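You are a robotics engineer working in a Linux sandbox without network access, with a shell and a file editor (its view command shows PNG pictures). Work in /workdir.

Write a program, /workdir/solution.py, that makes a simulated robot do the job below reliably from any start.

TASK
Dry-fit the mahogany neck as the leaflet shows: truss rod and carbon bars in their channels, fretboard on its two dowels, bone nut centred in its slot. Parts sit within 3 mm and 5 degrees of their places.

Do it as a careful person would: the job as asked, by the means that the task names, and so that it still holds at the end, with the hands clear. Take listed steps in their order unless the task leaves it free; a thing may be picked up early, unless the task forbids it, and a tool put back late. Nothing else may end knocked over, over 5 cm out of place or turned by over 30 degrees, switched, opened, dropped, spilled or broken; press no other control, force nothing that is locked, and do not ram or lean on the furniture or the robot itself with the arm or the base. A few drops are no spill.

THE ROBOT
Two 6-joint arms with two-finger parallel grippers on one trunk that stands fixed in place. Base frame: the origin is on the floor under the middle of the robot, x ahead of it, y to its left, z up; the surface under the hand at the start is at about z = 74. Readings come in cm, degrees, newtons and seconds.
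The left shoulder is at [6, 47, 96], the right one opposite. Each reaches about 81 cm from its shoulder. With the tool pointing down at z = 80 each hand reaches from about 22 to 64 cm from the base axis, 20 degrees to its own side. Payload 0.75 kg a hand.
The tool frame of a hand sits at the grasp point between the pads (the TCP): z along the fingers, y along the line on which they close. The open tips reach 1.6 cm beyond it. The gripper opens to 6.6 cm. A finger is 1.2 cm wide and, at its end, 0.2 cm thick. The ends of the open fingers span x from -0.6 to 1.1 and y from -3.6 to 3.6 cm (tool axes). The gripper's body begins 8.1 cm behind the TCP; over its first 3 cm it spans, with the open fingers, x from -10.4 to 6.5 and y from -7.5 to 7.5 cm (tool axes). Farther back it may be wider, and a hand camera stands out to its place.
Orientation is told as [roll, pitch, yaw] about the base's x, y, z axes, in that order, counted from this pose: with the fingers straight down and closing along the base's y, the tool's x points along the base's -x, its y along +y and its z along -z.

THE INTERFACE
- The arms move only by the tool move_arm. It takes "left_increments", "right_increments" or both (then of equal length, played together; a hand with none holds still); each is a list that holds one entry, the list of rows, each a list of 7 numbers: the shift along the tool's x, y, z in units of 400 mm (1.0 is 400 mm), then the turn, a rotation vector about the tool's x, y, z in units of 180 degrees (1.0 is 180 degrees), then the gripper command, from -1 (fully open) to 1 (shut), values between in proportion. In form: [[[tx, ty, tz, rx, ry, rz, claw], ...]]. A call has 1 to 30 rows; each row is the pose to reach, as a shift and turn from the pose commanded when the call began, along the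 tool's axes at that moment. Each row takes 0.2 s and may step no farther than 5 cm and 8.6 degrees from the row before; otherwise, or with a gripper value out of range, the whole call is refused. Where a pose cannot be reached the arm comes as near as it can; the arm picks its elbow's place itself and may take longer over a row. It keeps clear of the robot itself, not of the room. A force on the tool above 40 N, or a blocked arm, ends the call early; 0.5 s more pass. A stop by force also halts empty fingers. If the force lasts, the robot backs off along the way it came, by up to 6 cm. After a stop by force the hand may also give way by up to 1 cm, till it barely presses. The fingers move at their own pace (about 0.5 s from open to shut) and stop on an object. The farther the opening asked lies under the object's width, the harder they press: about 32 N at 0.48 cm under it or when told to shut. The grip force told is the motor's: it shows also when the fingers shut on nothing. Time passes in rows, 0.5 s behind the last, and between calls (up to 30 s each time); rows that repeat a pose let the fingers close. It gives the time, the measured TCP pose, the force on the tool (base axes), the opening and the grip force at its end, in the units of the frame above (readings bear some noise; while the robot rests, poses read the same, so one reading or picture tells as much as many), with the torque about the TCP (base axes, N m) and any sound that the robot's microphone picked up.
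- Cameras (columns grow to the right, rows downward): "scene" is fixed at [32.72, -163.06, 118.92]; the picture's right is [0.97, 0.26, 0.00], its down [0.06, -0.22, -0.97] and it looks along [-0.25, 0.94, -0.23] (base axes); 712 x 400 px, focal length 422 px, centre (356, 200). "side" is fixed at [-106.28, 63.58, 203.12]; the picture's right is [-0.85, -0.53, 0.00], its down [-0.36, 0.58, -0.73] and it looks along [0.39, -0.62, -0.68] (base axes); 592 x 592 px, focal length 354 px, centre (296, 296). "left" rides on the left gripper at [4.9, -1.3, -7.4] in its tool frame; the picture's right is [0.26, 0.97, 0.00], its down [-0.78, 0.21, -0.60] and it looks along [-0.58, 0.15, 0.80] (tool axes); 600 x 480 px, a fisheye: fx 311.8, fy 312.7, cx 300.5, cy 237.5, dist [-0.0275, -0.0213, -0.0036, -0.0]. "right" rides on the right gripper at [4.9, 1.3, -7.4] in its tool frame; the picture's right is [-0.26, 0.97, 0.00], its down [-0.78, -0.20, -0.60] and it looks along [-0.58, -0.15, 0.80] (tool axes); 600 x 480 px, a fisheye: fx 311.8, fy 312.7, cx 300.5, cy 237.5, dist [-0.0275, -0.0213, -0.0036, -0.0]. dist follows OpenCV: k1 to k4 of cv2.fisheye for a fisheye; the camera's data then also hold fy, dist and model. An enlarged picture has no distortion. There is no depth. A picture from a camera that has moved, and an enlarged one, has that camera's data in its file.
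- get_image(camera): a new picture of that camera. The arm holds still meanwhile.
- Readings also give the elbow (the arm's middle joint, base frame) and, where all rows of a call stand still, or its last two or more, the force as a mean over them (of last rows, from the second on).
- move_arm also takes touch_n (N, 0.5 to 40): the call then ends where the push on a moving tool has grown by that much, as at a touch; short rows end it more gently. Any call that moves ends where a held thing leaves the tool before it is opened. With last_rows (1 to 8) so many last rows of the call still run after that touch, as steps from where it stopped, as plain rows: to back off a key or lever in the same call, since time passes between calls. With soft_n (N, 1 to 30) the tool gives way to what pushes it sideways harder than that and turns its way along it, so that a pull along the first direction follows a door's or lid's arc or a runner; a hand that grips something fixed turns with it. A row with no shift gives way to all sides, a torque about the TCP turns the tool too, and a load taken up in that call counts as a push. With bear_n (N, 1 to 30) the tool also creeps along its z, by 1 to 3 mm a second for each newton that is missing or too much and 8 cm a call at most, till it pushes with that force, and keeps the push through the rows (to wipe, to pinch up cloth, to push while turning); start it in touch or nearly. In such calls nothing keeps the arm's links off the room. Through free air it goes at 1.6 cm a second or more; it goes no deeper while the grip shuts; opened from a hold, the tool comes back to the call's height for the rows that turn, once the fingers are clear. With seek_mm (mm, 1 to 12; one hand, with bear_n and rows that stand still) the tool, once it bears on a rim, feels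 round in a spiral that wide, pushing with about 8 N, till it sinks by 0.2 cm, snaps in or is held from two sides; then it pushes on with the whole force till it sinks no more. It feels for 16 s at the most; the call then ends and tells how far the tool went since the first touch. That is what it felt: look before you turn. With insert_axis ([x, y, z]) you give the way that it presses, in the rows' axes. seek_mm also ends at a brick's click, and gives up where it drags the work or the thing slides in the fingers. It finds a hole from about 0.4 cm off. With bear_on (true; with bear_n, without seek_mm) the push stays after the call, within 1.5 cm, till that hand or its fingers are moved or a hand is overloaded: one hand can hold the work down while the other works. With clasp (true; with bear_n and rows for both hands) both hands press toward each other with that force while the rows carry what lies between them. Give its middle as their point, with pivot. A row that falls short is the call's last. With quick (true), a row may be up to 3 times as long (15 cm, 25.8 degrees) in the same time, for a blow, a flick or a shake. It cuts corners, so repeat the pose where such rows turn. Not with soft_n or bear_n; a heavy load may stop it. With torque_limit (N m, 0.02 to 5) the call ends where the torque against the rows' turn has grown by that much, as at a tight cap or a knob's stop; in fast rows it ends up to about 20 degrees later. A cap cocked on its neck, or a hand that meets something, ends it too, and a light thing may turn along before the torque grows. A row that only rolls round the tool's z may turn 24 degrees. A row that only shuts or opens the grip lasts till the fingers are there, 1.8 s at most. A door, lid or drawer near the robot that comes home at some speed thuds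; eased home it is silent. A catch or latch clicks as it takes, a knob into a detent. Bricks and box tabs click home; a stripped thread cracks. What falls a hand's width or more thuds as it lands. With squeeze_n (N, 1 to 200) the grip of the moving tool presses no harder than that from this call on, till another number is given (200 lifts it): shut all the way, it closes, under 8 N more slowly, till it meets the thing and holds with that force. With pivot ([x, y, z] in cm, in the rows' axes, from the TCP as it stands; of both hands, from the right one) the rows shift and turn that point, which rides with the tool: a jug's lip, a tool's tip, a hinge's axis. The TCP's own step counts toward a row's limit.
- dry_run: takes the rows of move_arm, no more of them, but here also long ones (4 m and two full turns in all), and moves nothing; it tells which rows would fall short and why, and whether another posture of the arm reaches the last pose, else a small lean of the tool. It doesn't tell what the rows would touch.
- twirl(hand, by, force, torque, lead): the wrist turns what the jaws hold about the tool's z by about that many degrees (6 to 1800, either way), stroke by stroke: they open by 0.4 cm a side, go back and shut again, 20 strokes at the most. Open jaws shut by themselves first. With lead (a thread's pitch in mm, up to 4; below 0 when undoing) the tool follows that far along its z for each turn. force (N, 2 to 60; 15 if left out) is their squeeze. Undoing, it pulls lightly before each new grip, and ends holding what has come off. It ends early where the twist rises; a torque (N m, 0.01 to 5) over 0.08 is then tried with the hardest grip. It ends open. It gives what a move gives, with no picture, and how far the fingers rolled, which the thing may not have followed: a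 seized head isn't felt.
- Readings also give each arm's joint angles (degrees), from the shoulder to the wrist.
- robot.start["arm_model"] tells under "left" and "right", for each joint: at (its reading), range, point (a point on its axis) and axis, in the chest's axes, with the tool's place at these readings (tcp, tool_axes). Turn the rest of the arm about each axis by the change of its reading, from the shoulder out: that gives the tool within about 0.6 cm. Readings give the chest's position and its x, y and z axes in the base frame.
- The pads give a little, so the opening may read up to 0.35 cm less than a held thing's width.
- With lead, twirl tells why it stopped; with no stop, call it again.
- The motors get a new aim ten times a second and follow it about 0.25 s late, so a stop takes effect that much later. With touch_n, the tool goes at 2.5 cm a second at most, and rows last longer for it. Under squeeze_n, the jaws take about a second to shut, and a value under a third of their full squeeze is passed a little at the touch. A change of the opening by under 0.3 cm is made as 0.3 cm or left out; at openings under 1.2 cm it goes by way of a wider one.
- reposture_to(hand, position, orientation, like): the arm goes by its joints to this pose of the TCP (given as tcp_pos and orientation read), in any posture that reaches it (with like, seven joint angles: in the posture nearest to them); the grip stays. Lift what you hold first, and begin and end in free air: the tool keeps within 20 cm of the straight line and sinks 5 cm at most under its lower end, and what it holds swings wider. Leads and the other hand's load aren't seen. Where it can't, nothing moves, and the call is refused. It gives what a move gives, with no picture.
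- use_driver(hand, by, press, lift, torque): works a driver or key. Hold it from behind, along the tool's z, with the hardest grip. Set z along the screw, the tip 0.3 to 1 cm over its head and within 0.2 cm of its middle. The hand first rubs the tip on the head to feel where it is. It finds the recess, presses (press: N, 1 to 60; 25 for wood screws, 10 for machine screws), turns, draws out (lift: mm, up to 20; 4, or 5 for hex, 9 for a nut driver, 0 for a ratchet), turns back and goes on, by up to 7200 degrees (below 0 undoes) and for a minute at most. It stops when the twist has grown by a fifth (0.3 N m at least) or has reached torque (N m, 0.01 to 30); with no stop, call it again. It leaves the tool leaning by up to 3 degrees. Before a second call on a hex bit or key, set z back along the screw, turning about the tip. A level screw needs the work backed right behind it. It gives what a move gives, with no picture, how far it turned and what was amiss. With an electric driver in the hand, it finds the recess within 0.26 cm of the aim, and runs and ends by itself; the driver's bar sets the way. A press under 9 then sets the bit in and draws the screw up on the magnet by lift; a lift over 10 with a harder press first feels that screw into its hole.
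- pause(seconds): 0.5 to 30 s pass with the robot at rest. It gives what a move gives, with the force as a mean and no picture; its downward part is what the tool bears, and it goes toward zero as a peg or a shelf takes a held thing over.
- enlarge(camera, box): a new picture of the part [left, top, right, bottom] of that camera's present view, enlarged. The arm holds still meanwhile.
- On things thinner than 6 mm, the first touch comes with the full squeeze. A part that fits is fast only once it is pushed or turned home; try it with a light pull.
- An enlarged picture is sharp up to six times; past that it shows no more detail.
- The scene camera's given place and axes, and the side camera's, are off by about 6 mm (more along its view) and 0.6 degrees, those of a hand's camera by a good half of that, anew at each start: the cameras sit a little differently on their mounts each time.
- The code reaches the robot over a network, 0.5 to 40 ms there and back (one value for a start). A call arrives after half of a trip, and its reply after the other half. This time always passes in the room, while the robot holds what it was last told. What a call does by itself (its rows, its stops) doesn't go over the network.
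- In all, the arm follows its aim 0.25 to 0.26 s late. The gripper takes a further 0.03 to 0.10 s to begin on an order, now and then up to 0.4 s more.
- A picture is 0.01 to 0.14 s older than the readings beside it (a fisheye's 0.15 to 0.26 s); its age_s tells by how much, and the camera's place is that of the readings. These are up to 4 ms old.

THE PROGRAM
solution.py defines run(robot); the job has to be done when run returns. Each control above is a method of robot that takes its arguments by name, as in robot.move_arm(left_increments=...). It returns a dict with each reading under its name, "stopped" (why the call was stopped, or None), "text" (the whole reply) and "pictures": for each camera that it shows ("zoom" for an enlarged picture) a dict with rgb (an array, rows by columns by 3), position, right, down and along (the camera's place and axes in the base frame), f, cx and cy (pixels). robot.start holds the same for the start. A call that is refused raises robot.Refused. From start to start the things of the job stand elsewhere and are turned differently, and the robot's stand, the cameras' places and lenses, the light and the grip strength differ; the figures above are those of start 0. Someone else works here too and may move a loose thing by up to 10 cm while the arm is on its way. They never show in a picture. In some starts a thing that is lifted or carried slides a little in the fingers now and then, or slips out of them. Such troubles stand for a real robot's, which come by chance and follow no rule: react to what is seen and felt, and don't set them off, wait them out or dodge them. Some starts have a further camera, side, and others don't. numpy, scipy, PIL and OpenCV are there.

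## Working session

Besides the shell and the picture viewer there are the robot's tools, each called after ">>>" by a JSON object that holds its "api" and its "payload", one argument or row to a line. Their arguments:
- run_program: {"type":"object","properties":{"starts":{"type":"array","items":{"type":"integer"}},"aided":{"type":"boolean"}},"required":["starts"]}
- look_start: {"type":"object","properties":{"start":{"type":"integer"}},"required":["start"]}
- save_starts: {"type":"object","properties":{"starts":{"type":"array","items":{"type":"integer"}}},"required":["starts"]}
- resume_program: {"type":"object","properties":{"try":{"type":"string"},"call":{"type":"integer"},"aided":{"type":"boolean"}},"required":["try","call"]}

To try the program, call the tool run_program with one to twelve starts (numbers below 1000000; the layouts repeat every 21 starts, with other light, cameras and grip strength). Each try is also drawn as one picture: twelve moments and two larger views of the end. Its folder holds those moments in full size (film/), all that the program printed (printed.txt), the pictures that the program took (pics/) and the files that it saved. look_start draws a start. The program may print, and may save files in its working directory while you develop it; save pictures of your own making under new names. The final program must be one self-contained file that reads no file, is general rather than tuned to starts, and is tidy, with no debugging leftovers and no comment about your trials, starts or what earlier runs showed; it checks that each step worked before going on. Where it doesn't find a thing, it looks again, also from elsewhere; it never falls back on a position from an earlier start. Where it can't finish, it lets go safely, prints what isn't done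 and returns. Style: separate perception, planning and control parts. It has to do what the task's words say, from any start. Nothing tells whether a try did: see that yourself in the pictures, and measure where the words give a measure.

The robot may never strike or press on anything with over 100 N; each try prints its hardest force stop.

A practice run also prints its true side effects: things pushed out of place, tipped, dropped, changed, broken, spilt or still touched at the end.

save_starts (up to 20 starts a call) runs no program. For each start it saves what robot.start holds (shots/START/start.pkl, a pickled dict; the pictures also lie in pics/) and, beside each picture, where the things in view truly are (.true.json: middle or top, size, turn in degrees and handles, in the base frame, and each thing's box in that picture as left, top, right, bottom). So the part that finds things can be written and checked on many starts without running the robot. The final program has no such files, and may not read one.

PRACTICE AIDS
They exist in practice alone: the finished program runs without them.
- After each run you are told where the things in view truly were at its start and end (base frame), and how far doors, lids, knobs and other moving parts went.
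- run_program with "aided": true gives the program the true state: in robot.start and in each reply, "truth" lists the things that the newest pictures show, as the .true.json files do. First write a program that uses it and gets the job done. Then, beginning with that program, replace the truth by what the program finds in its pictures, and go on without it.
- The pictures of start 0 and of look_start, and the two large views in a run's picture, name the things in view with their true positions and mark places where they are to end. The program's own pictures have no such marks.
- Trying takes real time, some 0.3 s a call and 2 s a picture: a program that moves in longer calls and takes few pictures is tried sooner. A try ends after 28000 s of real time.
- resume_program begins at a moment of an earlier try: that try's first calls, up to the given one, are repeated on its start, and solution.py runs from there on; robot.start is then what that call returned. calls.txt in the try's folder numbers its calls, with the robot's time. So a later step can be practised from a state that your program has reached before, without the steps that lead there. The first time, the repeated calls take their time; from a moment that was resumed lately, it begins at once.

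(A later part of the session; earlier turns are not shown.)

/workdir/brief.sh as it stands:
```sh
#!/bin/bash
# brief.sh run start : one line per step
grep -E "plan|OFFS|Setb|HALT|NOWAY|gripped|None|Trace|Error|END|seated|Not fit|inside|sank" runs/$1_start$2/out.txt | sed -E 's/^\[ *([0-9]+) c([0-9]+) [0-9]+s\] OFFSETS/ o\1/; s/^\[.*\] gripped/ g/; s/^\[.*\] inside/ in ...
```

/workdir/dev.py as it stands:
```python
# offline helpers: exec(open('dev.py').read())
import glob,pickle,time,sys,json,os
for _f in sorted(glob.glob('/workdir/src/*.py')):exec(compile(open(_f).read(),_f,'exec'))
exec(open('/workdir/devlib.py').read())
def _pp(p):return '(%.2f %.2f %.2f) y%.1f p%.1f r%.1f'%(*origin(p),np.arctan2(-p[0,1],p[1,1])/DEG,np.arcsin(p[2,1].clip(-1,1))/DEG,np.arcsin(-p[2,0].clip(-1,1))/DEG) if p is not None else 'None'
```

```bash
cd /workdir; for s in 1 2 5 16 17 14 18 15; do echo == $s; grep -hE "Setback|Not fitted|All parts|plan " runs/035_start$s/out.txt | cut -c1-170 | head -14; done
```

```text
== 1
[ 50 c145 588s] plan truss rod right cost 0.8 tip [0 0.47 0.15] z [0 0.34 -0.94] y [1 0 0] q [43 46 77 20 42 126] [36 59 48 18 60 120] to (0.00 -10.38 2.65) y-0.0
[ 80 c244 736s] plan carbon bar right cost 1.0 tip [0 -1.53 0.13] z [0 0.34 -0.94] y [1 0 0] q [45 40 90 22 35 124] [37 57 54 19 57 119] to (-1.15 -8.56 2.80) y-0.0
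[134 c474 1173s] plan carbon bar right cost 1.2 tip [0 -1.53 0.13] z [0 0.34 -0.94] y [1 0 0] q [50 36 97 23 30 127] [35 62 43 18 63 120] to (1.15 -8.56 2.80) y-0.0
Setback: the right arm stopped: right hand out of reach, approached as far as the arm can.
[242 c890 2002s] plan carbon bar right cost 1.3 tip [0 -1.53 0.13] z [0 0.34 -0.94] y [1 0 0] q [50 37 97 21 30 130] [35 62 42 18 63 120] to (1.15 -8.56 2.80) y-0.0
Setback: the right arm stopped: right hand out of reach, approached as far as the arm can.
== 2
[ 46 c135 580s] plan truss rod right cost 0.4 tip [0 0 -0.02] z [0 0 -1] y [1 0 0] q [32 42 82 -1 56 116] [22 54 56 -1 69 113] to (0.00 -10.38 2.65) y-0.0
[ 76 c237 739s] plan carbon bar right cost 0.6 tip [0 0 -0.04] z [0 0 -1] y [1 0 0] q [37 32 104 -1 45 122] [24 53 58 -1 69 115] to (-1.15 -8.56 2.80) y-0.0
Setback: the carbon bar is not seated.
[182 c633 1474s] plan carbon bar right cost 0.7 tip [0 -2 -0.04] z [0 0 -1] y [1 0 0] q [32 35 96 -1 48 117] [21 57 51 -1 72 113] to (1.15 -8.56 2.80) y-0.0
[212 c729 1660s] plan dowel left cost 2.2 tip [0 0.18 0.48] z [0 0.71 -0.71] y [1 0 0] q [-27 50 83 -60 45 -68] [-48 65 47 33 25 141] to (1.25 13.15 2.80) y-120.0
[245 c866 2029s] plan dowel right cost 2.2 tip [0 0.2 0.46] z [0 0.62 -0.79] y [1 0 0] q [44 65 47 40 50 107] [-11 43 88 51 48 74] to (1.25 -29.21 2.80) y-30.0
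[272 c977 2281s] plan fretboard right cost 4.1 tip [0.09 0.34 0.02] z [0.26 0.67 -0.69] y [-0.95 0.31 -0.05] q [9 68 44 49 56 -87] [19 34 118 91 37 -142] to (-14.38 -5.69
Setback: the right arm stopped: stopped in row 5 (right hand): the held thing left the tool; the commanded pose is now the measured one.
[304 c1119 2465s] plan fretboard right cost 2.7 tip [0.08 0.43 -0.08] z [0.15 0.49 -0.86] y [0.98 -0.21 0.05] q [13 67 39 29 59 110] [15 46 79 37 45 92] to (0.00 -8.54 3.
Setback: the right arm stopped: stopped in row 6 (right hand): the held thing left the tool; the commanded pose is now the measured one.
Not fitted: fretboard, nut.
== 5
[ 46 c136 575s] plan truss rod right cost 0.4 tip [0 0 -0.02] z [0 0 -1] y [1 0 0] q [29 45 76 0 60 118] [22 56 53 0 73 108] to (0.00 -10.38 2.65) y-0.0
[ 76 c232 721s] plan carbon bar right cost 0.6 tip [0 0 -0.04] z [0 0 -1] y [1 0 0] q [35 35 98 0 49 124] [24 55 55 0 71 110] to (-1.15 -8.56 2.80) y-0.0
[111 c344 912s] plan carbon bar right cost 0.7 tip [0 -2 -0.04] z [0 0 -1] y [1 0 0] q [30 38 92 0 52 119] [21 58 48 0 75 107] to (1.15 -8.56 2.80) y-0.0
[147 c471 1139s] plan dowel left cost 2.1 tip [0 -0.18 0.48] z [0 -0.71 -0.71] y [1 0 0] q [-63 38 107 59 56 -134] [-43 66 44 5 26 -5] to (1.25 13.15 2.80) y50.0
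[180 c611 1524s] plan dowel right cost 2.2 tip [0 -0.2 0.46] z [0 -0.62 -0.79] y [1 0 0] q [47 65 46 4 31 -10] [15 42 89 -53 45 100] to (1.25 -29.21 2.80) y40.0
[207 c706 1733s] plan fretboard right cost 7.2 tip [0.12 -1.64 -0.21] z [0.34 0.56 -0.75] y [-0.91 0.41 -0.11] q [11 68 41 41 50 -82] [21 31 121 109 25 -152] to (-12.27 -
Setback: the right arm stopped: stopped in row 6 (right hand): the held thing left the tool; the commanded pose is now the measured one.
[239 c846 1960s] plan fretboard right cost 4.3 tip [0.09 0.34 0.02] z [0.26 0.67 -0.69] y [-0.95 0.31 -0.05] q [12 68 43 48 46 -81] [19 34 117 101 34 -148] to (-12.44 -6.
Setback: the right hand has lost its part.
[270 c984 2156s] plan fretboard right cost 9.5 tip [0.1 -2.67 -0.17] z [0.37 0.65 -0.67] y [-0.91 0.41 -0.11] q [10 67 46 51 40 -84] [15 35 119 113 34 -160] to (-9.87 -6.
Setback: the right hand has lost its part.
Not fitted: fretboard, nut.
== 16
[ 46 c137 581s] plan truss rod right cost 0.3 tip [0 0 -0.02] z [0 0 -1] y [1 0 0] q [19 34 98 -1 48 108] [18 50 64 -1 66 107] to (0.00 -10.38 2.65) y-0.0
[ 76 c234 731s] plan carbon bar right cost 0.5 tip [0 0 -0.04] z [0 0 -1] y [1 0 0] q [23 25 118 -2 38 112] [20 49 66 -1 64 109] to (-1.15 -8.56 2.80) y-0.0
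[112 c377 961s] plan carbon bar right cost 0.6 tip [0 0 -0.04] z [0 0 -1] y [1 0 0] q [21 29 108 -2 42 110] [19 54 57 -1 69 108] to (1.15 -8.56 2.80) y-0.0
[142 c475 1146s] plan dowel right cost 0.2 tip [0 0 0.3] z [0 0 -1] y [1 0 0] q [57 51 66 -1 63 122] [-3 47 70 -2 63 116] to (1.25 -29.21 2.80) y-30.0
[163 c550 1329s] plan dowel right cost 0.9 tip [0 -0.22 0.43] z [0 -0.5 -0.87] y [1 0 0] q [67 47 79 -39 41 80] [37 57 55 2 38 -7] to (1.25 13.15 2.80) y130.0
[184 c620 1458s] plan fretboard right cost 4.8 tip [0.08 -0.62 -0.2] z [0.28 0.59 -0.76] y [-0.94 0.31 -0.12] q [15 68 41 39 51 -82] [3 29 127 86 36 -152] to (-14.34 -12.
Setback: the right hand has lost its part.
[215 c754 1687s] plan fretboard right cost 4.5 tip [0.09 -0.66 0.02] z [0.26 0.67 -0.69] y [-0.95 0.31 -0.05] q [15 67 44 45 41 -73] [-1 31 126 85 43 -153] to (-14.69 -12
Setback: the right hand has lost its part.
[246 c895 1920s] plan fretboard right cost 9.2 tip [0.1 -2.67 -0.17] z [0.37 0.65 -0.67] y [-0.91 0.41 -0.11] q [14 68 45 41 33 -70] [-3 33 126 94 42 -161] to (-12.17 -12
Setback: the right hand has lost its part.
Not fitted: fretboard, nut.
== 17
[ 46 c136 561s] plan truss rod right cost 0.4 tip [0 0 -0.02] z [0 0 -1] y [1 0 0] q [31 39 89 -4 50 123] [24 53 59 -5 65 113] to (0.00 -10.38 2.65) y-0.0
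[ 76 c233 702s] plan carbon bar right cost 0.6 tip [0 0 -0.04] z [0 0 -1] y [1 0 0] q [38 30 107 -5 40 130] [26 52 61 -5 65 116] to (-1.15 -8.56 2.80) y-0.0
[106 c338 855s] plan carbon bar right cost 0.7 tip [0 0 -0.04] z [0 0 -1] y [1 0 0] q [34 34 99 -5 45 126] [25 57 51 -5 70 115] to (1.15 -8.56 2.80) y-0.0
[136 c443 1026s] plan dowel right cost 0.4 tip [0 -0.17 0.33] z [0 -0.17 -0.98] y [1 0 0] q [43 55 58 -4 55 -2] [2 42 80 3 48 -43] to (1.25 -29.21 2.80) y130.0
[163 c541 1229s] plan dowel left cost 2.1 tip [0 -0.18 0.48] z [0 -0.71 -0.71] y [1 0 0] q [-48 44 96 65 48 -122] [-42 66 44 3 26 -5] to (1.25 13.15 2.80) y50.0
Setback: the dowel is not seated.
[261 c965 2026s] plan fretboard right cost 6.1 tip [0.13 0.33 0.02] z [0.32 0.65 -0.69] y [-0.91 0.41 -0.05] q [16 68 43 44 46 -80] [22 31 128 114 29 -157] to (-14.31 -7.
Setback: the right hand has lost its part.
[292 c1101 2216s] plan fretboard NONE
Setback: the fretboard is out of reach.
Not fitted: fretboard, nut.
== 14
[ 46 c138 578s] plan truss rod right cost 0.3 tip [0 0 -0.02] z [0 0 -1] y [-1 0 0] q [39 27 112 -1 41 -51] [27 38 88 -1 54 -61] to (0.00 -10.38 2.65) y-0.0
[ 76 c237 725s] plan nut right cost 1.2 tip [0 -1.03 0.37] z [0 0.34 -0.94] y [1 0 0] q [57 28 110 7 38 -27] [63 45 83 -26 46 -99] to (-11.00 12.00 0.60) y-90.0
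[ 86 c278 781s] plan carbon bar right cost 0.5 tip [0 0 -0.04] z [0 0 -1] y [-1 0 0] q [48 20 126 -1 34 -42] [30 38 89 -1 54 -59] to (-1.15 -8.56 2.80) y-0.0
[116 c387 970s] plan carbon bar right cost 0.5 tip [0 0 -0.04] z [0 0 -1] y [-1 0 0] q [43 24 119 -1 37 -47] [29 41 83 -1 57 -60] to (1.15 -8.56 2.80) y-0.0
[152 c518 1219s] plan dowel right cost 0.3 tip [0 -0.17 0.33] z [0 -0.17 -0.98] y [1 0 0] q [64 47 74 4 50 -18] [-1 33 97 11 54 -116] to (1.25 -29.21 2.80) y-160.0
[179 c615 1452s] plan dowel left cost 0.9 tip [0 -0.22 0.43] z [0 -0.5 -0.87] y [1 0 0] q [-34 34 106 -37 49 121] [-50 56 58 3 37 1] to (1.25 13.15 2.80) y40.0
[206 c717 1702s] plan fretboard right cost 0.9 tip [0 0.34 -0.27] z [0.05 0.17 -0.98] y [1 0 0.05] q [18 62 45 10 70 97] [26 35 94 11 44 109] to (0.00 -8.54 3.40) y-0.0
[236 c815 1891s] plan nut right cost 1.5 tip [0 0.47 0.37] z [0 0.34 -0.94] y [1 0 0] q [62 46 80 -25 47 -101] [54 62 41 -18 66 -120] to (0.00 15.28 3.40) y-90.0
All parts are seated.
== 18
[ 46 c138 578s] plan truss rod right cost 0.3 tip [0 0 -0.02] z [0 0 -1] y [1 0 0] q [35 36 93 0 48 122] [24 43 77 0 57 115] to (0.00 -10.38 2.65) y-0.0
[ 76 c233 712s] plan carbon bar right cost 0.5 tip [0 0 -0.04] z [0 0 -1] y [-1 0 0] q [43 28 111 0 39 -50] [27 43 77 0 57 -62] to (-1.15 -8.56 2.80) y-0.0
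[106 c327 862s] plan carbon bar right cost 0.5 tip [0 0 -0.04] z [0 0 -1] y [-1 0 0] q [39 32 102 0 43 -54] [26 47 70 0 60 -63] to (1.15 -8.56 2.80) y-0.0
[160 c548 1298s] plan dowel right cost 0.4 tip [0 -0.17 0.33] z [0 -0.17 -0.98] y [1 0 0] q [67 57 55 1 56 -5] [-1 38 89 12 52 -98] to (1.25 -29.21 2.80) y180.0
[181 c623 1473s] plan dowel left cost 1.4 tip [0 -0.22 0.43] z [0 -0.5 -0.87] y [1 0 0] q [-51 40 94 44 33 -85] [-45 64 42 -3 43 8] to (1.25 13.15 2.80) y40.0
[208 c731 1721s] plan fretboard right cost 1.0 tip [0 0.34 -0.27] z [0.05 0.17 -0.98] y [-1 0 -0.05] q [15 62 43 9 68 -78] [24 41 83 10 48 -72] to (0.00 -8.54 3.40) y-0.0
[238 c842 1922s] plan nut right cost 2.5 tip [0 -0.44 0.56] z [0 0.71 -0.71] y [1 0 0] q [28 63 43 13 59 118] [57 59 57 -52 47 -92] to (0.00 15.28 3.40) y-90.0
All parts are seated.
== 15
[ 46 c138 582s] plan truss rod right cost 0.3 tip [0 0 -0.02] z [0 0 -1] y [1 0 0] q [29 32 102 -1 46 114] [19 42 81 -2 57 106] to (0.00 -10.38 2.65) y-0.0
[ 76 c235 730s] plan nut right cost 2.7 tip [0.02 -1.03 0.34] z [-0.13 0.34 -0.93] y [0.99 0 -0.14] q [26 25 126 52 25 35] [62 40 94 -28 33 -99] to (-17.00 16.00 0.60) y-
[ 86 c275 793s] plan carbon bar right cost 0.5 tip [0 0 -0.04] z [0 0 -1] y [-1 0 0] q [36 24 119 -2 37 -58] [22 41 81 -2 57 -71] to (-1.15 -8.56 2.80) y-0.0
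Setback: the carbon bar is not seated.
[178 c639 1478s] plan carbon bar right cost 0.5 tip [0 0 -0.04] z [0 0 -1] y [-1 0 0] q [33 28 111 -2 41 -61] [22 41 82 -2 57 -71] to (-1.15 -8.56 2.80) y-0.0
Setback: the carbon bar does not go in.
Setback: the carbon bar is not seated.
Not fitted: carbon bar, dowel, fretboard, nut.
```

```bash
cd /workdir; for s in 2 5; do echo == $s; sed -n '/plan fretboard/,$p' runs/035_start$s/out.txt | grep -vE "  look |first|found|candid|inspect|state" | cut -c1-260 | head -22; done; cat hooks.py | sed -n 1,200p | grep -n "gripped" -A8 | head -40
```

```text
== 2
[272 c977 2281s] plan fretboard right cost 4.1 tip [0.09 0.34 0.02] z [0.26 0.67 -0.69] y [-0.95 0.31 -0.05] q [9 68 44 49 56 -87] [19 34 118 91 37 -142] to (-14.38 -5.69 1.90) y6.8
[276 c995 2307s] measure fretboard sup 0.94/3045 x 0.94/1820 (9.78 -8.58 1.59) y0.5 p0.1 r0.6 d [-0.1 0.02 -0.06][0 -2 0.1] w 6.60 T[9.8 -8.5 1.7] y0 t0
      land 4/9 41/20 6/4      land 23/20 12/-14 19/-31 19/27 10/26 13/-28 10/10 9/11 7/14 5/9 5/-4
[277 c1010 2325s] gripped 5.09 33N
[278 c1011 2327s] HALT right row 5 (right hand): the held thing left the tool; the commanded pose is now the meas [3.0, 0.9, -0.2] [] tip [10.1 -8.21 4.04]
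Setback: the right arm stopped: stopped in row 5 (right hand): the held thing left the tool; the commanded pose is now the measured one.
[297 c1109 2439s]   cand fretboard 1.76 q0.90/3107 (9.08 -7.98 1.67) y-5.3 p-0.0 r0.9
[299 c1109 2447s]   cand nut 1.72 q0.80/427 (-16.41 -4.07 0.58) y19.8 p-0.3 r0.3
[304 c1119 2465s] plan fretboard right cost 2.7 tip [0.08 0.43 -0.08] z [0.15 0.49 -0.86] y [0.98 -0.21 0.05] q [13 67 39 29 59 110] [15 46 79 37 45 92] to (0.00 -8.54 3.40) y-0.0
[308 c1135 2485s] measure fretboard sup 0.93/2568 x 0.93/1499 (9.07 -8.00 1.69) y-5.4 p-0.1 r0.2 d [-0.01 -0.02 0.02][-0.2 -0.7 0] w 6.60 T[9.1 -7.9 1.7] y-5 t0
      land 20/-12 13/4 8/6      land 28/29 7/10 14/-16 18/-27 3/12 7/-11 13/-22 1/-4
[309 c1147 2495s] gripped 5.23 33N
[310 c1149 2498s] HALT right row 6 (right hand): the held thing left the tool; the commanded pose is now the meas [-2.5, -0.5, -0.1] [] tip [1.55 -8.07 6.33]
Setback: the right arm stopped: stopped in row 6 (right hand): the held thing left the tool; the commanded pose is now the measured one.
Not fitted: fretboard, nut.
[310 c1155 2505s] END
== 5
[207 c706 1733s] plan fretboard right cost 7.2 tip [0.12 -1.64 -0.21] z [0.34 0.56 -0.75] y [-0.91 0.41 -0.11] q [11 68 41 41 50 -82] [21 31 121 109 25 -152] to (-12.27 -6.03 1.90) y-2.8
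[211 c723 1757s] measure fretboard sup 0.96/3099 x 0.95/1801 (11.42 -6.50 1.70) y-0.0 p0.0 r0.4 d [-0.05 0.02 0.07][0 -0.7 0] w 6.55 T[11.5 -6.5 1.7] y0 t0
      land 5/-3 36/76 5/-19 6/-9      land 11/-11 6/11 5/-10 15/-7 14/-2 11/5 12/6 11/6
[212 c736 1774s] gripped 5.30 24N
[213 c738 1778s] HALT right row 6 (right hand): the held thing left the tool; the commanded pose is now the meas [-2.7, -0.5, 0.0] [] tip [4.21 -8.14 6.14]
Setback: the right arm stopped: stopped in row 6 (right hand): the held thing left the tool; the commanded pose is now the measured one.
[232 c835 1915s]   cand fretboard 1.79 q0.93/2639 (11.71 -6.29 1.63) y-11.4 p-0.1 r1.2
[234 c835 1928s]   cand nut 1.80 q0.89/387 (-10.37 4.59 1.44) y174.0 p-25.1 r-0.3
[239 c846 1960s] plan fretboard right cost 4.3 tip [0.09 0.34 0.02] z [0.26 0.67 -0.69] y [-0.95 0.31 -0.05] q [12 68 43 48 46 -81] [19 34 117 101 34 -148] to (-12.44 -6.00 1.90) y-3.1
[243 c862 1982s] measure fretboard sup 0.96/2680 x 0.95/1593 (11.63 -6.25 1.69) y-11.3 p0.1 r0.4 d [-0.08 0.04 0.06][0 -0.8 0.1] w 6.59 T[11.7 -6.3 1.7] y-11 t0
      land 23/8 30/52 18/29 14/-22 4/17 19/-33 8/-18 9/-13      land 24/20 14/-7 6/-15 13/20 8/16 5/-3
[244 c877 2003s] gripped 0.00 18N
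Setback: the right hand has lost its part.
[263 c973 2122s]   cand fretboard 1.80 q0.95/2383 (14.46 -6.77 1.60) y-10.8 p-0.1 r1.3
[265 c973 2130s]   cand nut 1.84 q0.93/443 (-10.35 4.62 1.47) y174.0 p-25.3 r0.3
[270 c984 2156s] plan fretboard right cost 9.5 tip [0.1 -2.67 -0.17] z [0.37 0.65 -0.67] y [-0.91 0.41 -0.11] q [10 67 46 51 40 -84] [15 35 119 113 34 -160] to (-9.87 -6.14 1.90) y-3.1
[274 c1002 2185s] measure fretboard sup 0.95/3012 x 0.94/1743 (14.37 -6.74 1.75) y-10.6 p-0.0 r0.4 d [-0.09 0.03 0.14][-0.1 -0.9 0.2] w 6.59 T[14.4 -6.8 1.7] y-11 t0
      land 10/-2 32/72 15/-3 11/5      land 8/7 5/-11 2/6
[275 c1010 2195s] gripped 0.00 18N
Setback: the right hand has lost its part.
Not fitted: fretboard, nut.
[275 c1017 2208s] END
47:    elif kind=='gripped':_say('gripped %.2f %.0fN'%(a[0].opening,a[0].squeeze))
48-    elif kind=='sunk':
49-        h,p,g,stop=a;_say('sunk stop %.2f'%stop,'by readings',(carry(h.tool@p.hold,p.kind.marks)-carry(g,p.kind.marks)).round(2).tolist())
50-    elif kind=='offsets':
51-        p,o=a;_say('OFFSETS' if p.hold is not None else 'hover',*map(_l,o))
52-    elif kind=='halt':_say('HALT',a[0].side,(a[1]['stopped'] or '')[11:95],a[1][a[0].side+'_ft_force'],[k for k in a[1] if 'reach' in k],'tip',_l(point(a[0].tool,TIP)))
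53-    else:_say(kind,*a)
54-LAND=[0];CALLS=[0]
55-Workshop.note=_note;Hand.note=_note;Fitter.PATIENCE=3
```

```bash
cd /workdir; echo == 1; grep -B7 -A1 "HALT" runs/035_start1/out.txt | grep -v "  look" | cut -c1-250 | head -20; echo == 15; ./brief.sh 035 15 200 | sed -n '6,14p' | cut -c1-1500
```

```text
== 1
[187 c686 1619s] OFFSETS [-0.02 0.01 0.34] [0.11 0.01 0.56]
      land 30/-92 19/31 32/93 11/-103 22/62 29/55 28/47 22/-79 39/109 17/-7
[191 c710 1667s] measure carbon bar sup 0.96/334 x 0.93/30 (1.29 -8.79 4.51) y-0.2 p-0.1 r-0.5 d [0.08 -0.04 0][2.6 -0.5 -0.3] w 0.38 T[1.2 -8.7 4.5] y0 t2
      land 105/-584 54/235 75/213 104/204 50/186 15/134 15/46 29/126
[192 c719 1688s] HALT right  [-20.4, -16.1, 7.9] ['right hand out of reach, approached as far as the arm can'] tip [1.54 -9.63 10.34]
Setback: the right arm stopped: right hand out of reach, approached as far as the arm can.
--
[269 c1019 2241s] OFFSETS [0.39 -0.31 1.64] [-0.15 -0.3 1.37]
      land 47/-545 36/174 65/148 70/120 28/69
[273 c1038 2276s] measure carbon bar sup 0.77/363 x 0.52/33 (0.84 -8.74 4.09) y0.1 p0.8 r-2.2 d [-0.08 -0.08 -0.04][2.4 -0.3 0.4] w 0.38 T[0.9 -8.6 4.1] y0 t1
      land 76/-222
[274 c1040 2278s] HALT right  [-16.5, -13.3, 4.4] ['right hand out of reach, approached as far as the arm can'] tip [0.51 -11.03 6.25]
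Setback: the right arm stopped: right hand out of reach, approached as far as the arm can.
== 15
 g .38 31N o105 [.06 -.23 -.06] [-.16 -.21 1.32] o110 [.05 -.05 -.03] [.04 -.04 1.03] o115 [.04 -.09 -.01] [-.05 -.07 1.12] s 0N[-.22 .02 -1.11] 0N[-.09 .03 -1.18] 0N[-.09 .03 -1.19] 3N[-.08 .03 -1.18] 7N[-.07 .03 -1.2] 12N[-.08 .03 -1.2] o121 [.03 -.2 .05] [-.06 -.18 1.11] s 0N[-.12 .05 -1.26] 0N[.01 .05 -1.29] 3N[.01 .05 -1.29] 7N[.02 .05 -1.29] 12N[.02 .04 -1.29] o127 [-.01 .06 .55] [.04 .06 .49] s 0N[-.07 .04 -.69] 0N[-.06 .07 -.7] 3N[-.06 .08 -.7] 7N[-.04 .08 -.71] 12N[-.03 .11 -.72] o133 [.03 .03 .49] [.05 .03 .45] s 0N[-.09 -.03 -.68] 0N[-.07 0 -.68] 3N[-.07 .01 -.68] 7N[-.06 .02 -.68] 12N[-.05 .01 -.68] o139 [.02 .06 .55] [.03 .07 .04]
Setback: the carbon bar is not seated.
[162 c608 1392s] found carbon bar None
[178 c639 1478s] plan carbon bar right cost .5 q [33 28 111 -2 41 -61] [22 41 82 -2 57 -71] to (-1.15 -8.56 2.80) y-.0
 g .38 31N o197 [-.07 -.21 .61] [-.09 -.21 .47] o207 [-.01 .04 .55] [.18 .04 .67] o217 [-.05 -.03 .46] [.32 -.03 .66] o227 [-.09 -.29 .46] [-.09 -.29 .9] o237 [-.07 0 .45] [.38 0 .73] o247 [-.07 -.61 .41] [.22 -.61 .85] o252 [.09 -.54 .45] [.26 -.53 .78] o257 [.37 -.22 .62] [.42 -.22 .73] o267 [-.06 -.48 .47] [-.04 -.47 .85]
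Setback: the carbon bar does not go in.
 s 0N[-.08 .01 -.74] 0N[-.06 .01 -.74] 3N[-.05 0 -.74] 7N[-.04 .01 -.75] 12N[-.03 0 -.75] s 0N[.15 0 -.6] 0N[.16 0 -.61] 3N[.17 0 -.63] 7N[.16 -.01 -.64] 12N[.17 -.01 -.65] s 0N[-.04 .02 -.66] 0N[-.01 .03 -.67] 3N[0 .03 -.68] 7N[0 .02 -.69] 12N[.01 .01 -.71] s 0N[-.08 .01 -.75] 0N[-.05 .01 -.76] 3N[-.05 .01 -.75] 7N[-.04 .01 -.76] 12N[-.04 0 -.76]
Setback: the carbon bar is not seated.
Not fitted: carbon bar, dowel, fretboard, nut.
```

```bash
cd /workdir; echo == 2; ./brief.sh 035 2 200 | sed -n '3,6p' | cut -c1-1500; echo == 17;  ./brief.sh 035 17 200 | sed -n '9,12p' | cut -c1-1900
```

```text
== 2
[ 76 c237 739s] plan carbon bar right cost .6 q [37 32 104 -1 45 122] [24 53 58 -1 69 115] to (-1.15 -8.56 2.80) y-.0
 g .38 33N o95 [.02 -.29 .12] [.02 -.27 1.18] o100 [.09 .11 .14] [.06 .13 1.2] o105 [-.01 -.05 -.09] [.1 -.02 1.47] s 0N[-.32 .02 -1.19] 0N[-.12 .06 -1.6] 0N[-.07 .06 -1.6] 3N[-.07 .06 -1.61] 7N[-.07 .06 -1.61] 12N[-.06 .05 -1.61] o111 [-.04 -.3 -.04] [.11 -.27 1.45] s 0N[-.23 .07 -1.21] 0N[-.04 .09 -1.62] 0N[.09 .13 -1.63] 3N[.1 .13 -1.63] 7N[.1 .12 -1.64] 12N[.1 .12 -1.64] o117 [-.05 -.32 -.06] [.12 -.29 1.49] s 0N[-.31 -.03 -1.28] 0N[-.1 .03 -1.62] 0N[-.03 .01 -1.64] 3N[-.03 .01 -1.63] 7N[-.02 .01 -1.64] 12N[-.02 .01 -1.65] o123 [-.06 -.32 -.04] [.13 -.29 1.46] s 0N[-.28 -.01 -1.29] 0N[-.07 .05 -1.67] 0N[-.01 .06 -1.67] 3N[0 .06 -1.66] 7N[0 .06 -1.67] 12N[.01 .06 -1.68] o129 [-.03 -.31 -.06] [.12 -.28 1.45]
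Setback: the carbon bar is not seated.
[166 c599 1412s] found nut None
== 17
[163 c541 1229s] plan dowel left cost 2.1 q [-48 44 96 65 48 -122] [-42 66 44 3 26 -5] to (1.25 13.15 2.80) y50.0
 g .46 33N s 0N[.18 -.06 -.53] 0N[.21 -.12 -.62] 0N[.23 -.14 -.64] 3N[.23 -.09 -.72] 3N[.22 -.09 -.78] 7N[.2 -.07 -.83] 12N[.23 -.08 -.95] 12N[.23 -.11 -1.08] 12N[.23 -.07 -1.16] in .87 o183 [0 -.01 .44] [.08 -.08 .44] s 0N[.03 .26 -.26] 0N[-.19 .37 -.54] o189 [-.08 -.01 .42] [-.05 -.09 .42] s 0N[.24 .34 -.28] 3N[.04 .34 -.33] 7N[-.09 .3 -.42] 7N[-.11 .35 -.44] 12N[-.53 .3 -1.24] o195 [.01 .01 .26] [-.05 .09 .26] s 0N[.03 .32 -.54] 0N[-.49 .35 -1.06] o201 [-.04 -.03 .27] [-.05 .04 .27] s 0N[-.34 .41 -.77] 0N[-.46 .47 -1.15] o207 [.01 .01 .25] [-.05 0 .24]
Setback: the dowel is not seated.
 o242 [.03 .03 .27] [-.05 .01 .26] s 0N[-.16 .43 -.75] o248 [0 .01 .21] [-.07 0 .21] s 0N[-.18 .43 -.74] o254 [-.06 -.1 .21] [-.06 -.02 .21] s 0N[.09 .3 -.44] 0N[-.46 .38 -1.04] o260 [.01 -.05 .17] [-.05 -.02 .17]
```

```bash
cd /workdir; echo == 2; grep -E "^\[ ?(9[5-9]|1[0-3][0-9]|17[0-9]|18[01]) .*(measure|OFFS)" runs/035_start2/out.txt | sed -E 's/ d \[.*\] w/ w/' | cut -c1-170 | head -14;  echo == 15; grep -E "^\[ ?(10[0-9]|1[1-3][0-9]) .*(measure|OFFS)" runs/035_start15/out.txt | sed -E 's/ d \[.*\] w/ w/' | cut -c1-170 | head -16; sed -n 119,145p src/20_models.py
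```

```text
== 2
[ 95 c304 836s] OFFSETS [0.02 -0.29 0.12] [0.02 -0.27 1.18]
[ 99 c317 867s] measure carbon bar sup 0.92/339 x 0.56/16 (-1.09 -8.43 3.47) y-0.0 p-1.7 r-1.8 w 0.38 T[-1.1 -8.5 3.4] y0 t3
[100 c317 867s] OFFSETS [0.09 0.11 0.14] [0.06 0.13 1.2]
[104 c332 888s] measure carbon bar sup 0.76/487 x 0.33/24 (-1.11 -8.59 3.49) y0.2 p-2.5 r-1.6 w 1.49 T[-1.1 -8.5 2.7] y0 t0
[105 c332 888s] OFFSETS [-0.01 -0.05 -0.09] [0.1 -0.02 1.47]
[110 c362 953s] measure carbon bar sup 0.73/365 x 0.56/36 (-1.12 -8.84 3.50) y0.2 p-2.4 r-1.2 w 1.99 T[-1.1 -8.5 2.7] y0 t0
[111 c362 953s] OFFSETS [-0.04 -0.3 -0.04] [0.11 -0.27 1.45]
[116 c398 1027s] measure carbon bar sup 0.73/390 x 0.78/36 (-1.12 -8.86 3.52) y0.3 p-2.5 r-0.7 w 1.99 T[-1.1 -8.5 2.7] y0 t0
[117 c398 1027s] OFFSETS [-0.05 -0.32 -0.06] [0.12 -0.29 1.49]
[122 c437 1107s] measure carbon bar sup 0.72/384 x 0.58/36 (-1.12 -8.86 3.51) y0.3 p-2.4 r-0.2 w 1.99 T[-1.1 -8.6 2.7] y0 t0
[123 c437 1107s] OFFSETS [-0.06 -0.32 -0.04] [0.13 -0.29 1.46]
[128 c473 1184s] measure carbon bar sup 0.67/382 x 0.64/36 (-1.10 -8.85 3.49) y0.2 p-2.4 r0.3 w 1.99 T[-1.1 -8.6 2.7] y0 t0
[129 c473 1184s] OFFSETS [-0.03 -0.31 -0.06] [0.12 -0.28 1.45]
[180 c633 1473s] measure carbon bar sup 0.81/273 x 1.00/11 (-1.11 -8.60 2.79) y0.0 p-0.0 r0.0 w 6.58 T[-1.1 -8.6 2.7] y0 t0
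== 15
[104 c354 913s] measure carbon bar sup 0.81/368 x 0.85/13 (-1.20 -8.77 3.43) y-0.3 p-2.2 r-0.9 w 0.38 T[-1.2 -8.8 3.4] y0 t2
[105 c354 913s] OFFSETS [0.06 -0.23 -0.06] [-0.16 -0.21 1.32]
[109 c367 947s] measure carbon bar sup 0.83/366 x 1.00/16 (-1.11 -8.60 3.30) y-0.0 p-1.7 r-1.4 w 0.38 T[-1.1 -8.6 3.3] y0 t2
[110 c367 947s] OFFSETS [0.05 -0.05 -0.03] [0.04 -0.04 1.03]
[114 c383 969s] measure carbon bar sup 0.86/410 x 0.71/14 (-1.16 -8.63 3.35) y-0.1 p-1.8 r-1.1 w 1.50 T[-1.2 -8.7 2.7] y0 t0
[115 c383 969s] OFFSETS [0.04 -0.09 -0.01] [-0.05 -0.07 1.12]
[120 c414 1036s] measure carbon bar sup 0.84/566 x 0.67/39 (-1.17 -8.75 3.38) y-0.1 p-1.7 r-1.2 w 1.98 T[-1.1 -8.6 2.7] y0 t0
[121 c414 1036s] OFFSETS [0.03 -0.2 0.05] [-0.06 -0.18 1.11]
[126 c451 1108s] measure carbon bar sup 0.90/528 x 0.46/48 (-1.14 -8.50 3.32) y0.1 p0.1 r-1.3 w 1.98 T[-1.1 -8.6 2.7] y0 t0
[127 c451 1108s] OFFSETS [-0.01 0.06 0.55] [0.04 0.06 0.49]
[132 c480 1174s] measure carbon bar sup 0.72/611 x 0.50/46 (-1.11 -8.53 3.27) y0.0 p0.1 r-1.0 w 1.98 T[-1.1 -8.5 2.7] y0 t0
[133 c480 1174s] OFFSETS [0.03 0.03 0.49] [0.05 0.03 0.45]
[138 c509 1237s] measure carbon bar sup 0.71/460 x 0.79/52 (-1.13 -8.50 3.09) y0.0 p0.8 r-0.8 w 1.98 T[-1.1 -8.5 2.7] y0 t0
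[139 c509 1237s] OFFSETS [0.02 0.06 0.55] [0.03 0.07 0.04]
def neck_shape():
    jig = box((-5, 5), (-34.04, 34.04), (0, JIG_TOP))
    solids = [jig, slab(NECK_OUTLINE, (JIG_TOP, NECK_TOP)), slab(HEAD_OUTLINE[1:], (JIG_TOP, HEAD_TOP))]
    solids += [box(xs, ys, (JIG_TOP, CLAMP_TOP)) for xs, ys in CLAMPS]
    rim = NECK_TOP - 0.02
    half = [line((*NECK_OUTLINE[0], rim), (*NECK_OUTLINE[1], rim), -X, LIGHT),
            line((0.525, HEEL, rim), (0.525, POCKET_END, rim), X, LIGHT),
            line((0.335, POCKET_END, rim), (0.335, ROD_CHANNEL_END, rim), X, LIGHT),
            line((0.525, HEEL, rim), (2.9, HEEL, rim), Y, ANY),
            rectangle((BAR_CHANNEL_X - 0.295, BAR_CHANNEL_X + 0.295), BAR_CHANNEL_Y, rim, DARK)]
    half += [line((*a, HEAD_TOP), (*b, HEAD_TOP), -X, LIGHT) for a, b in zip(HEAD_OUTLINE[1:3], HEAD_OUTLINE[2:4])]
    edges = [mirrored(np.concatenate(half)), silhouette(jig, DARK),
             line((-0.335, ROD_CHANNEL_END, rim), (0.335, ROD_CHANNEL_END, rim), Y, LIGHT)]
    edges += [line((-2, y, rim), (2, y, rim), side * Y, LIGHT) for y, side in zip((*NUT_SLOT, 16.35), (-1, 1, -1))]
    edges += [rectangle(xs, ys, CLAMP_TOP - 0.02, LIGHT) for xs, ys in CLAMPS]
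    edges += [ring((*hole, rim), 0.32, DARK) for hole in DOWEL_HOLES]
    edges += [ring((*hole, HEAD_TOP), 0.49, DARK) for hole in TUNER_HOLES]
    return Shape(solids, np.concatenate(edges), fuzz=0.001)


def plain_shape(solid, contrast, marks):
    return Shape([solid], silhouette(solid, contrast), [(UPRIGHT, marks)])


def rod_shape():
    """Only the blue sleeve has edges to go by: the metal ends mirror what is around them."""
    sleeve = (-16.75, 20.0)
```

```bash
cd /workdir; export OPENBLAS_NUM_THREADS=1; cat show.py | head -40; python3 show.py 035_start15 126 cols=4 size=400; sed -n 95,172p src/30_perception.py
```

```text
# show.py run n [n...] [size=..] [cols=..] [neck]
exec(open('/workdir/dev.py').read())
A=sys.argv[2:];kw=dict(a.split('=') for a in A if '=' in a);ims=[]
for n in [int(a) for a in A if a.isdigit()]:
    V,p,k,S=load_dbg(sys.argv[1],n)
    for i,v in enumerate(V):
        if 'only' in kw and str(i) not in kw['only'].split(','):continue
        if 'zoom' in A and v.picture.get('model')=='fisheye':continue
        ims.append(label(canvas(v) if 'raw' in A else draw(v,NECK,np.eye(4)) if 'neck' in A else draw(v,k.shape,p),f'{n}.{i}'))
sheet(ims,int(kw.get('cols',4)),int(kw.get('size',400)))


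def match_edges(view, shape, place, reach):
    """Looks for the picture's edge within reach (cm) to either side of each visible sample."""
    local = visible_edges(view, shape, place)
    if len(local) == 0:
        return Matches(*np.zeros((3, 0, 3)), np.zeros(0), *np.zeros((2, 0), bool))
    edges = placed(local, place)
    points, sight = edges["point"], edges["point"] - view.eye
    across = unit(np.cross(sight, edges["tangent"]))
    across *= np.where(dot(across, edges["inward"]) < 0, -1, 1)[:, None]
    pixels = view.pixels(points)
    pixel = norm(sight) / view.focal
    slope = (view.pixels(points + pixel[:, None] * across) - pixels)
    span = np.clip(reach / pixel, 2.5, 60)
    step = max(0.6, span.max() / 30)
    offsets = step * np.arange(-int(span.max() / step) - 5, int(span.max() / step) + 6)
    profile = view.colours(pixels[:, None] + offsets[:, None] * slope[:, None], max(0.6, step))
    change = gaussian_filter1d(log_colour(profile), 1.7, axis=1, order=1) * 5
    strength = np.where(edges["contrast"].any(axis=1)[:, None], dot(change, edges["contrast"][:, None]),
                        0.6 * norm(change))
    peaks = (strength >= np.roll(strength, 1, 1)) & (strength > np.roll(strength, -1, 1)) & (strength > 0.07)
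    peaks &= abs(offsets) <= span[:, None]
    merit = peaks * np.sqrt(abs(strength)) * np.exp(-(offsets / span[:, None]) ** 2)
    rows, best = np.arange(len(points))[:, None], merit.argmax(axis=1).clip(5, len(offsets) - 6)[:, None]
    window = best + np.arange(-4, 5)
    rise = gaussian_filter1d(profile, 1.0, axis=1, order=1)
    weight = np.maximum(dot(rise[rows, window], rise[rows, best]), 0) ** 2 + 1e-9
    offset = dot(weight, offsets[window]) / weight.sum(axis=1)
    normals = unit(np.cross(sight + (offset * pixel)[:, None] * across, edges["tangent"]))
    normals *= np.sign(dot(normals, across))[:, None]
    return Matches(local["point"], np.tile(view.eye, (len(points), 1)), normals, pixel, peaks.any(axis=1),
                   abs(local["tangent"] @ shape.axis) < 0.7)


@dataclass
class Fit:
    """A pose, what the pictures tell about it (for twists about the pivot), and how well they bear it out."""
    place: np.ndarray
    information: np.ndarray
    support: float = 0.0
    count: int = 0
    cross_support: float = 0.0
    cross_count: int = 0

    @property
    def quality(self):
        """The share of edges that fit, lowered where the few edges across the shape's length do not."""
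        return min(self.support, (self.cross_support * self.cross_count + 4) / (self.cross_count + 4) + 0.25)

    @property
    def merit(self):
        """Ranks fits to the same pictures: edges that fit count for it, the others against it."""
        return (self.support - 0.3) * self.count + 4 * (self.cross_support - 0.15) * self.cross_count


def fit_shape(views, shape, guess, doubt, reaches, pivot=None):
    """Moves a shape from its guessed pose onto the pictures' edges, searching ever nearer.

    The doubt is the guess's six standard deviations or its covariance. Each view may have its own small
    errors: a twist, and an outline too wide or too narrow.
    """
    pivot = origin(guess) if pivot is None else pivot
    least = np.diag(spread(shape.fuzz * (0.3 + abs(guess[0, 3]) / 10), 0.001) ** 2)
    prior = block_diag(np.diag(doubt ** -2.0) if doubt.ndim == 1 else np.linalg.inv(doubt),
                       *(block_diag(np.linalg.inv(repivoted(view.doubt, pivot) + least), shape.fuzz ** -2) for view in views))
    place, errors = guess, np.zeros((len(views), 7))
    for reach in reaches:
        groups = [match_edges(view, shape, twisted(place, error[:6], pivot), reach) for view, error in zip(views, errors)]
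        matches = Matches(*(np.concatenate(column) for column in zip(*(vars(group).values() for group in groups))))
        if len(matches.points) == 0:
            return Fit(guess, np.zeros((6, 6)))
        by_error = block_diag(*(np.column_stack([group.slopes(place, pivot), -np.ones(len(group.points))]) for group in groups))
        noise, cross = np.hypot(0.4 * matches.pixel, 0.012), matches.crosswise
        share = np.minimum(0.5, 40 / np.where(cross, cross.sum(), (~cross).sum()))
        for shrink in (0.6, 0.4, 0.25, 0.2):
            misses = matches.misses(place) + by_error @ errors.ravel()
            weights = matches.found * share / (np.maximum(noise, reach * shrink) ** 2 + misses ** 2)
```

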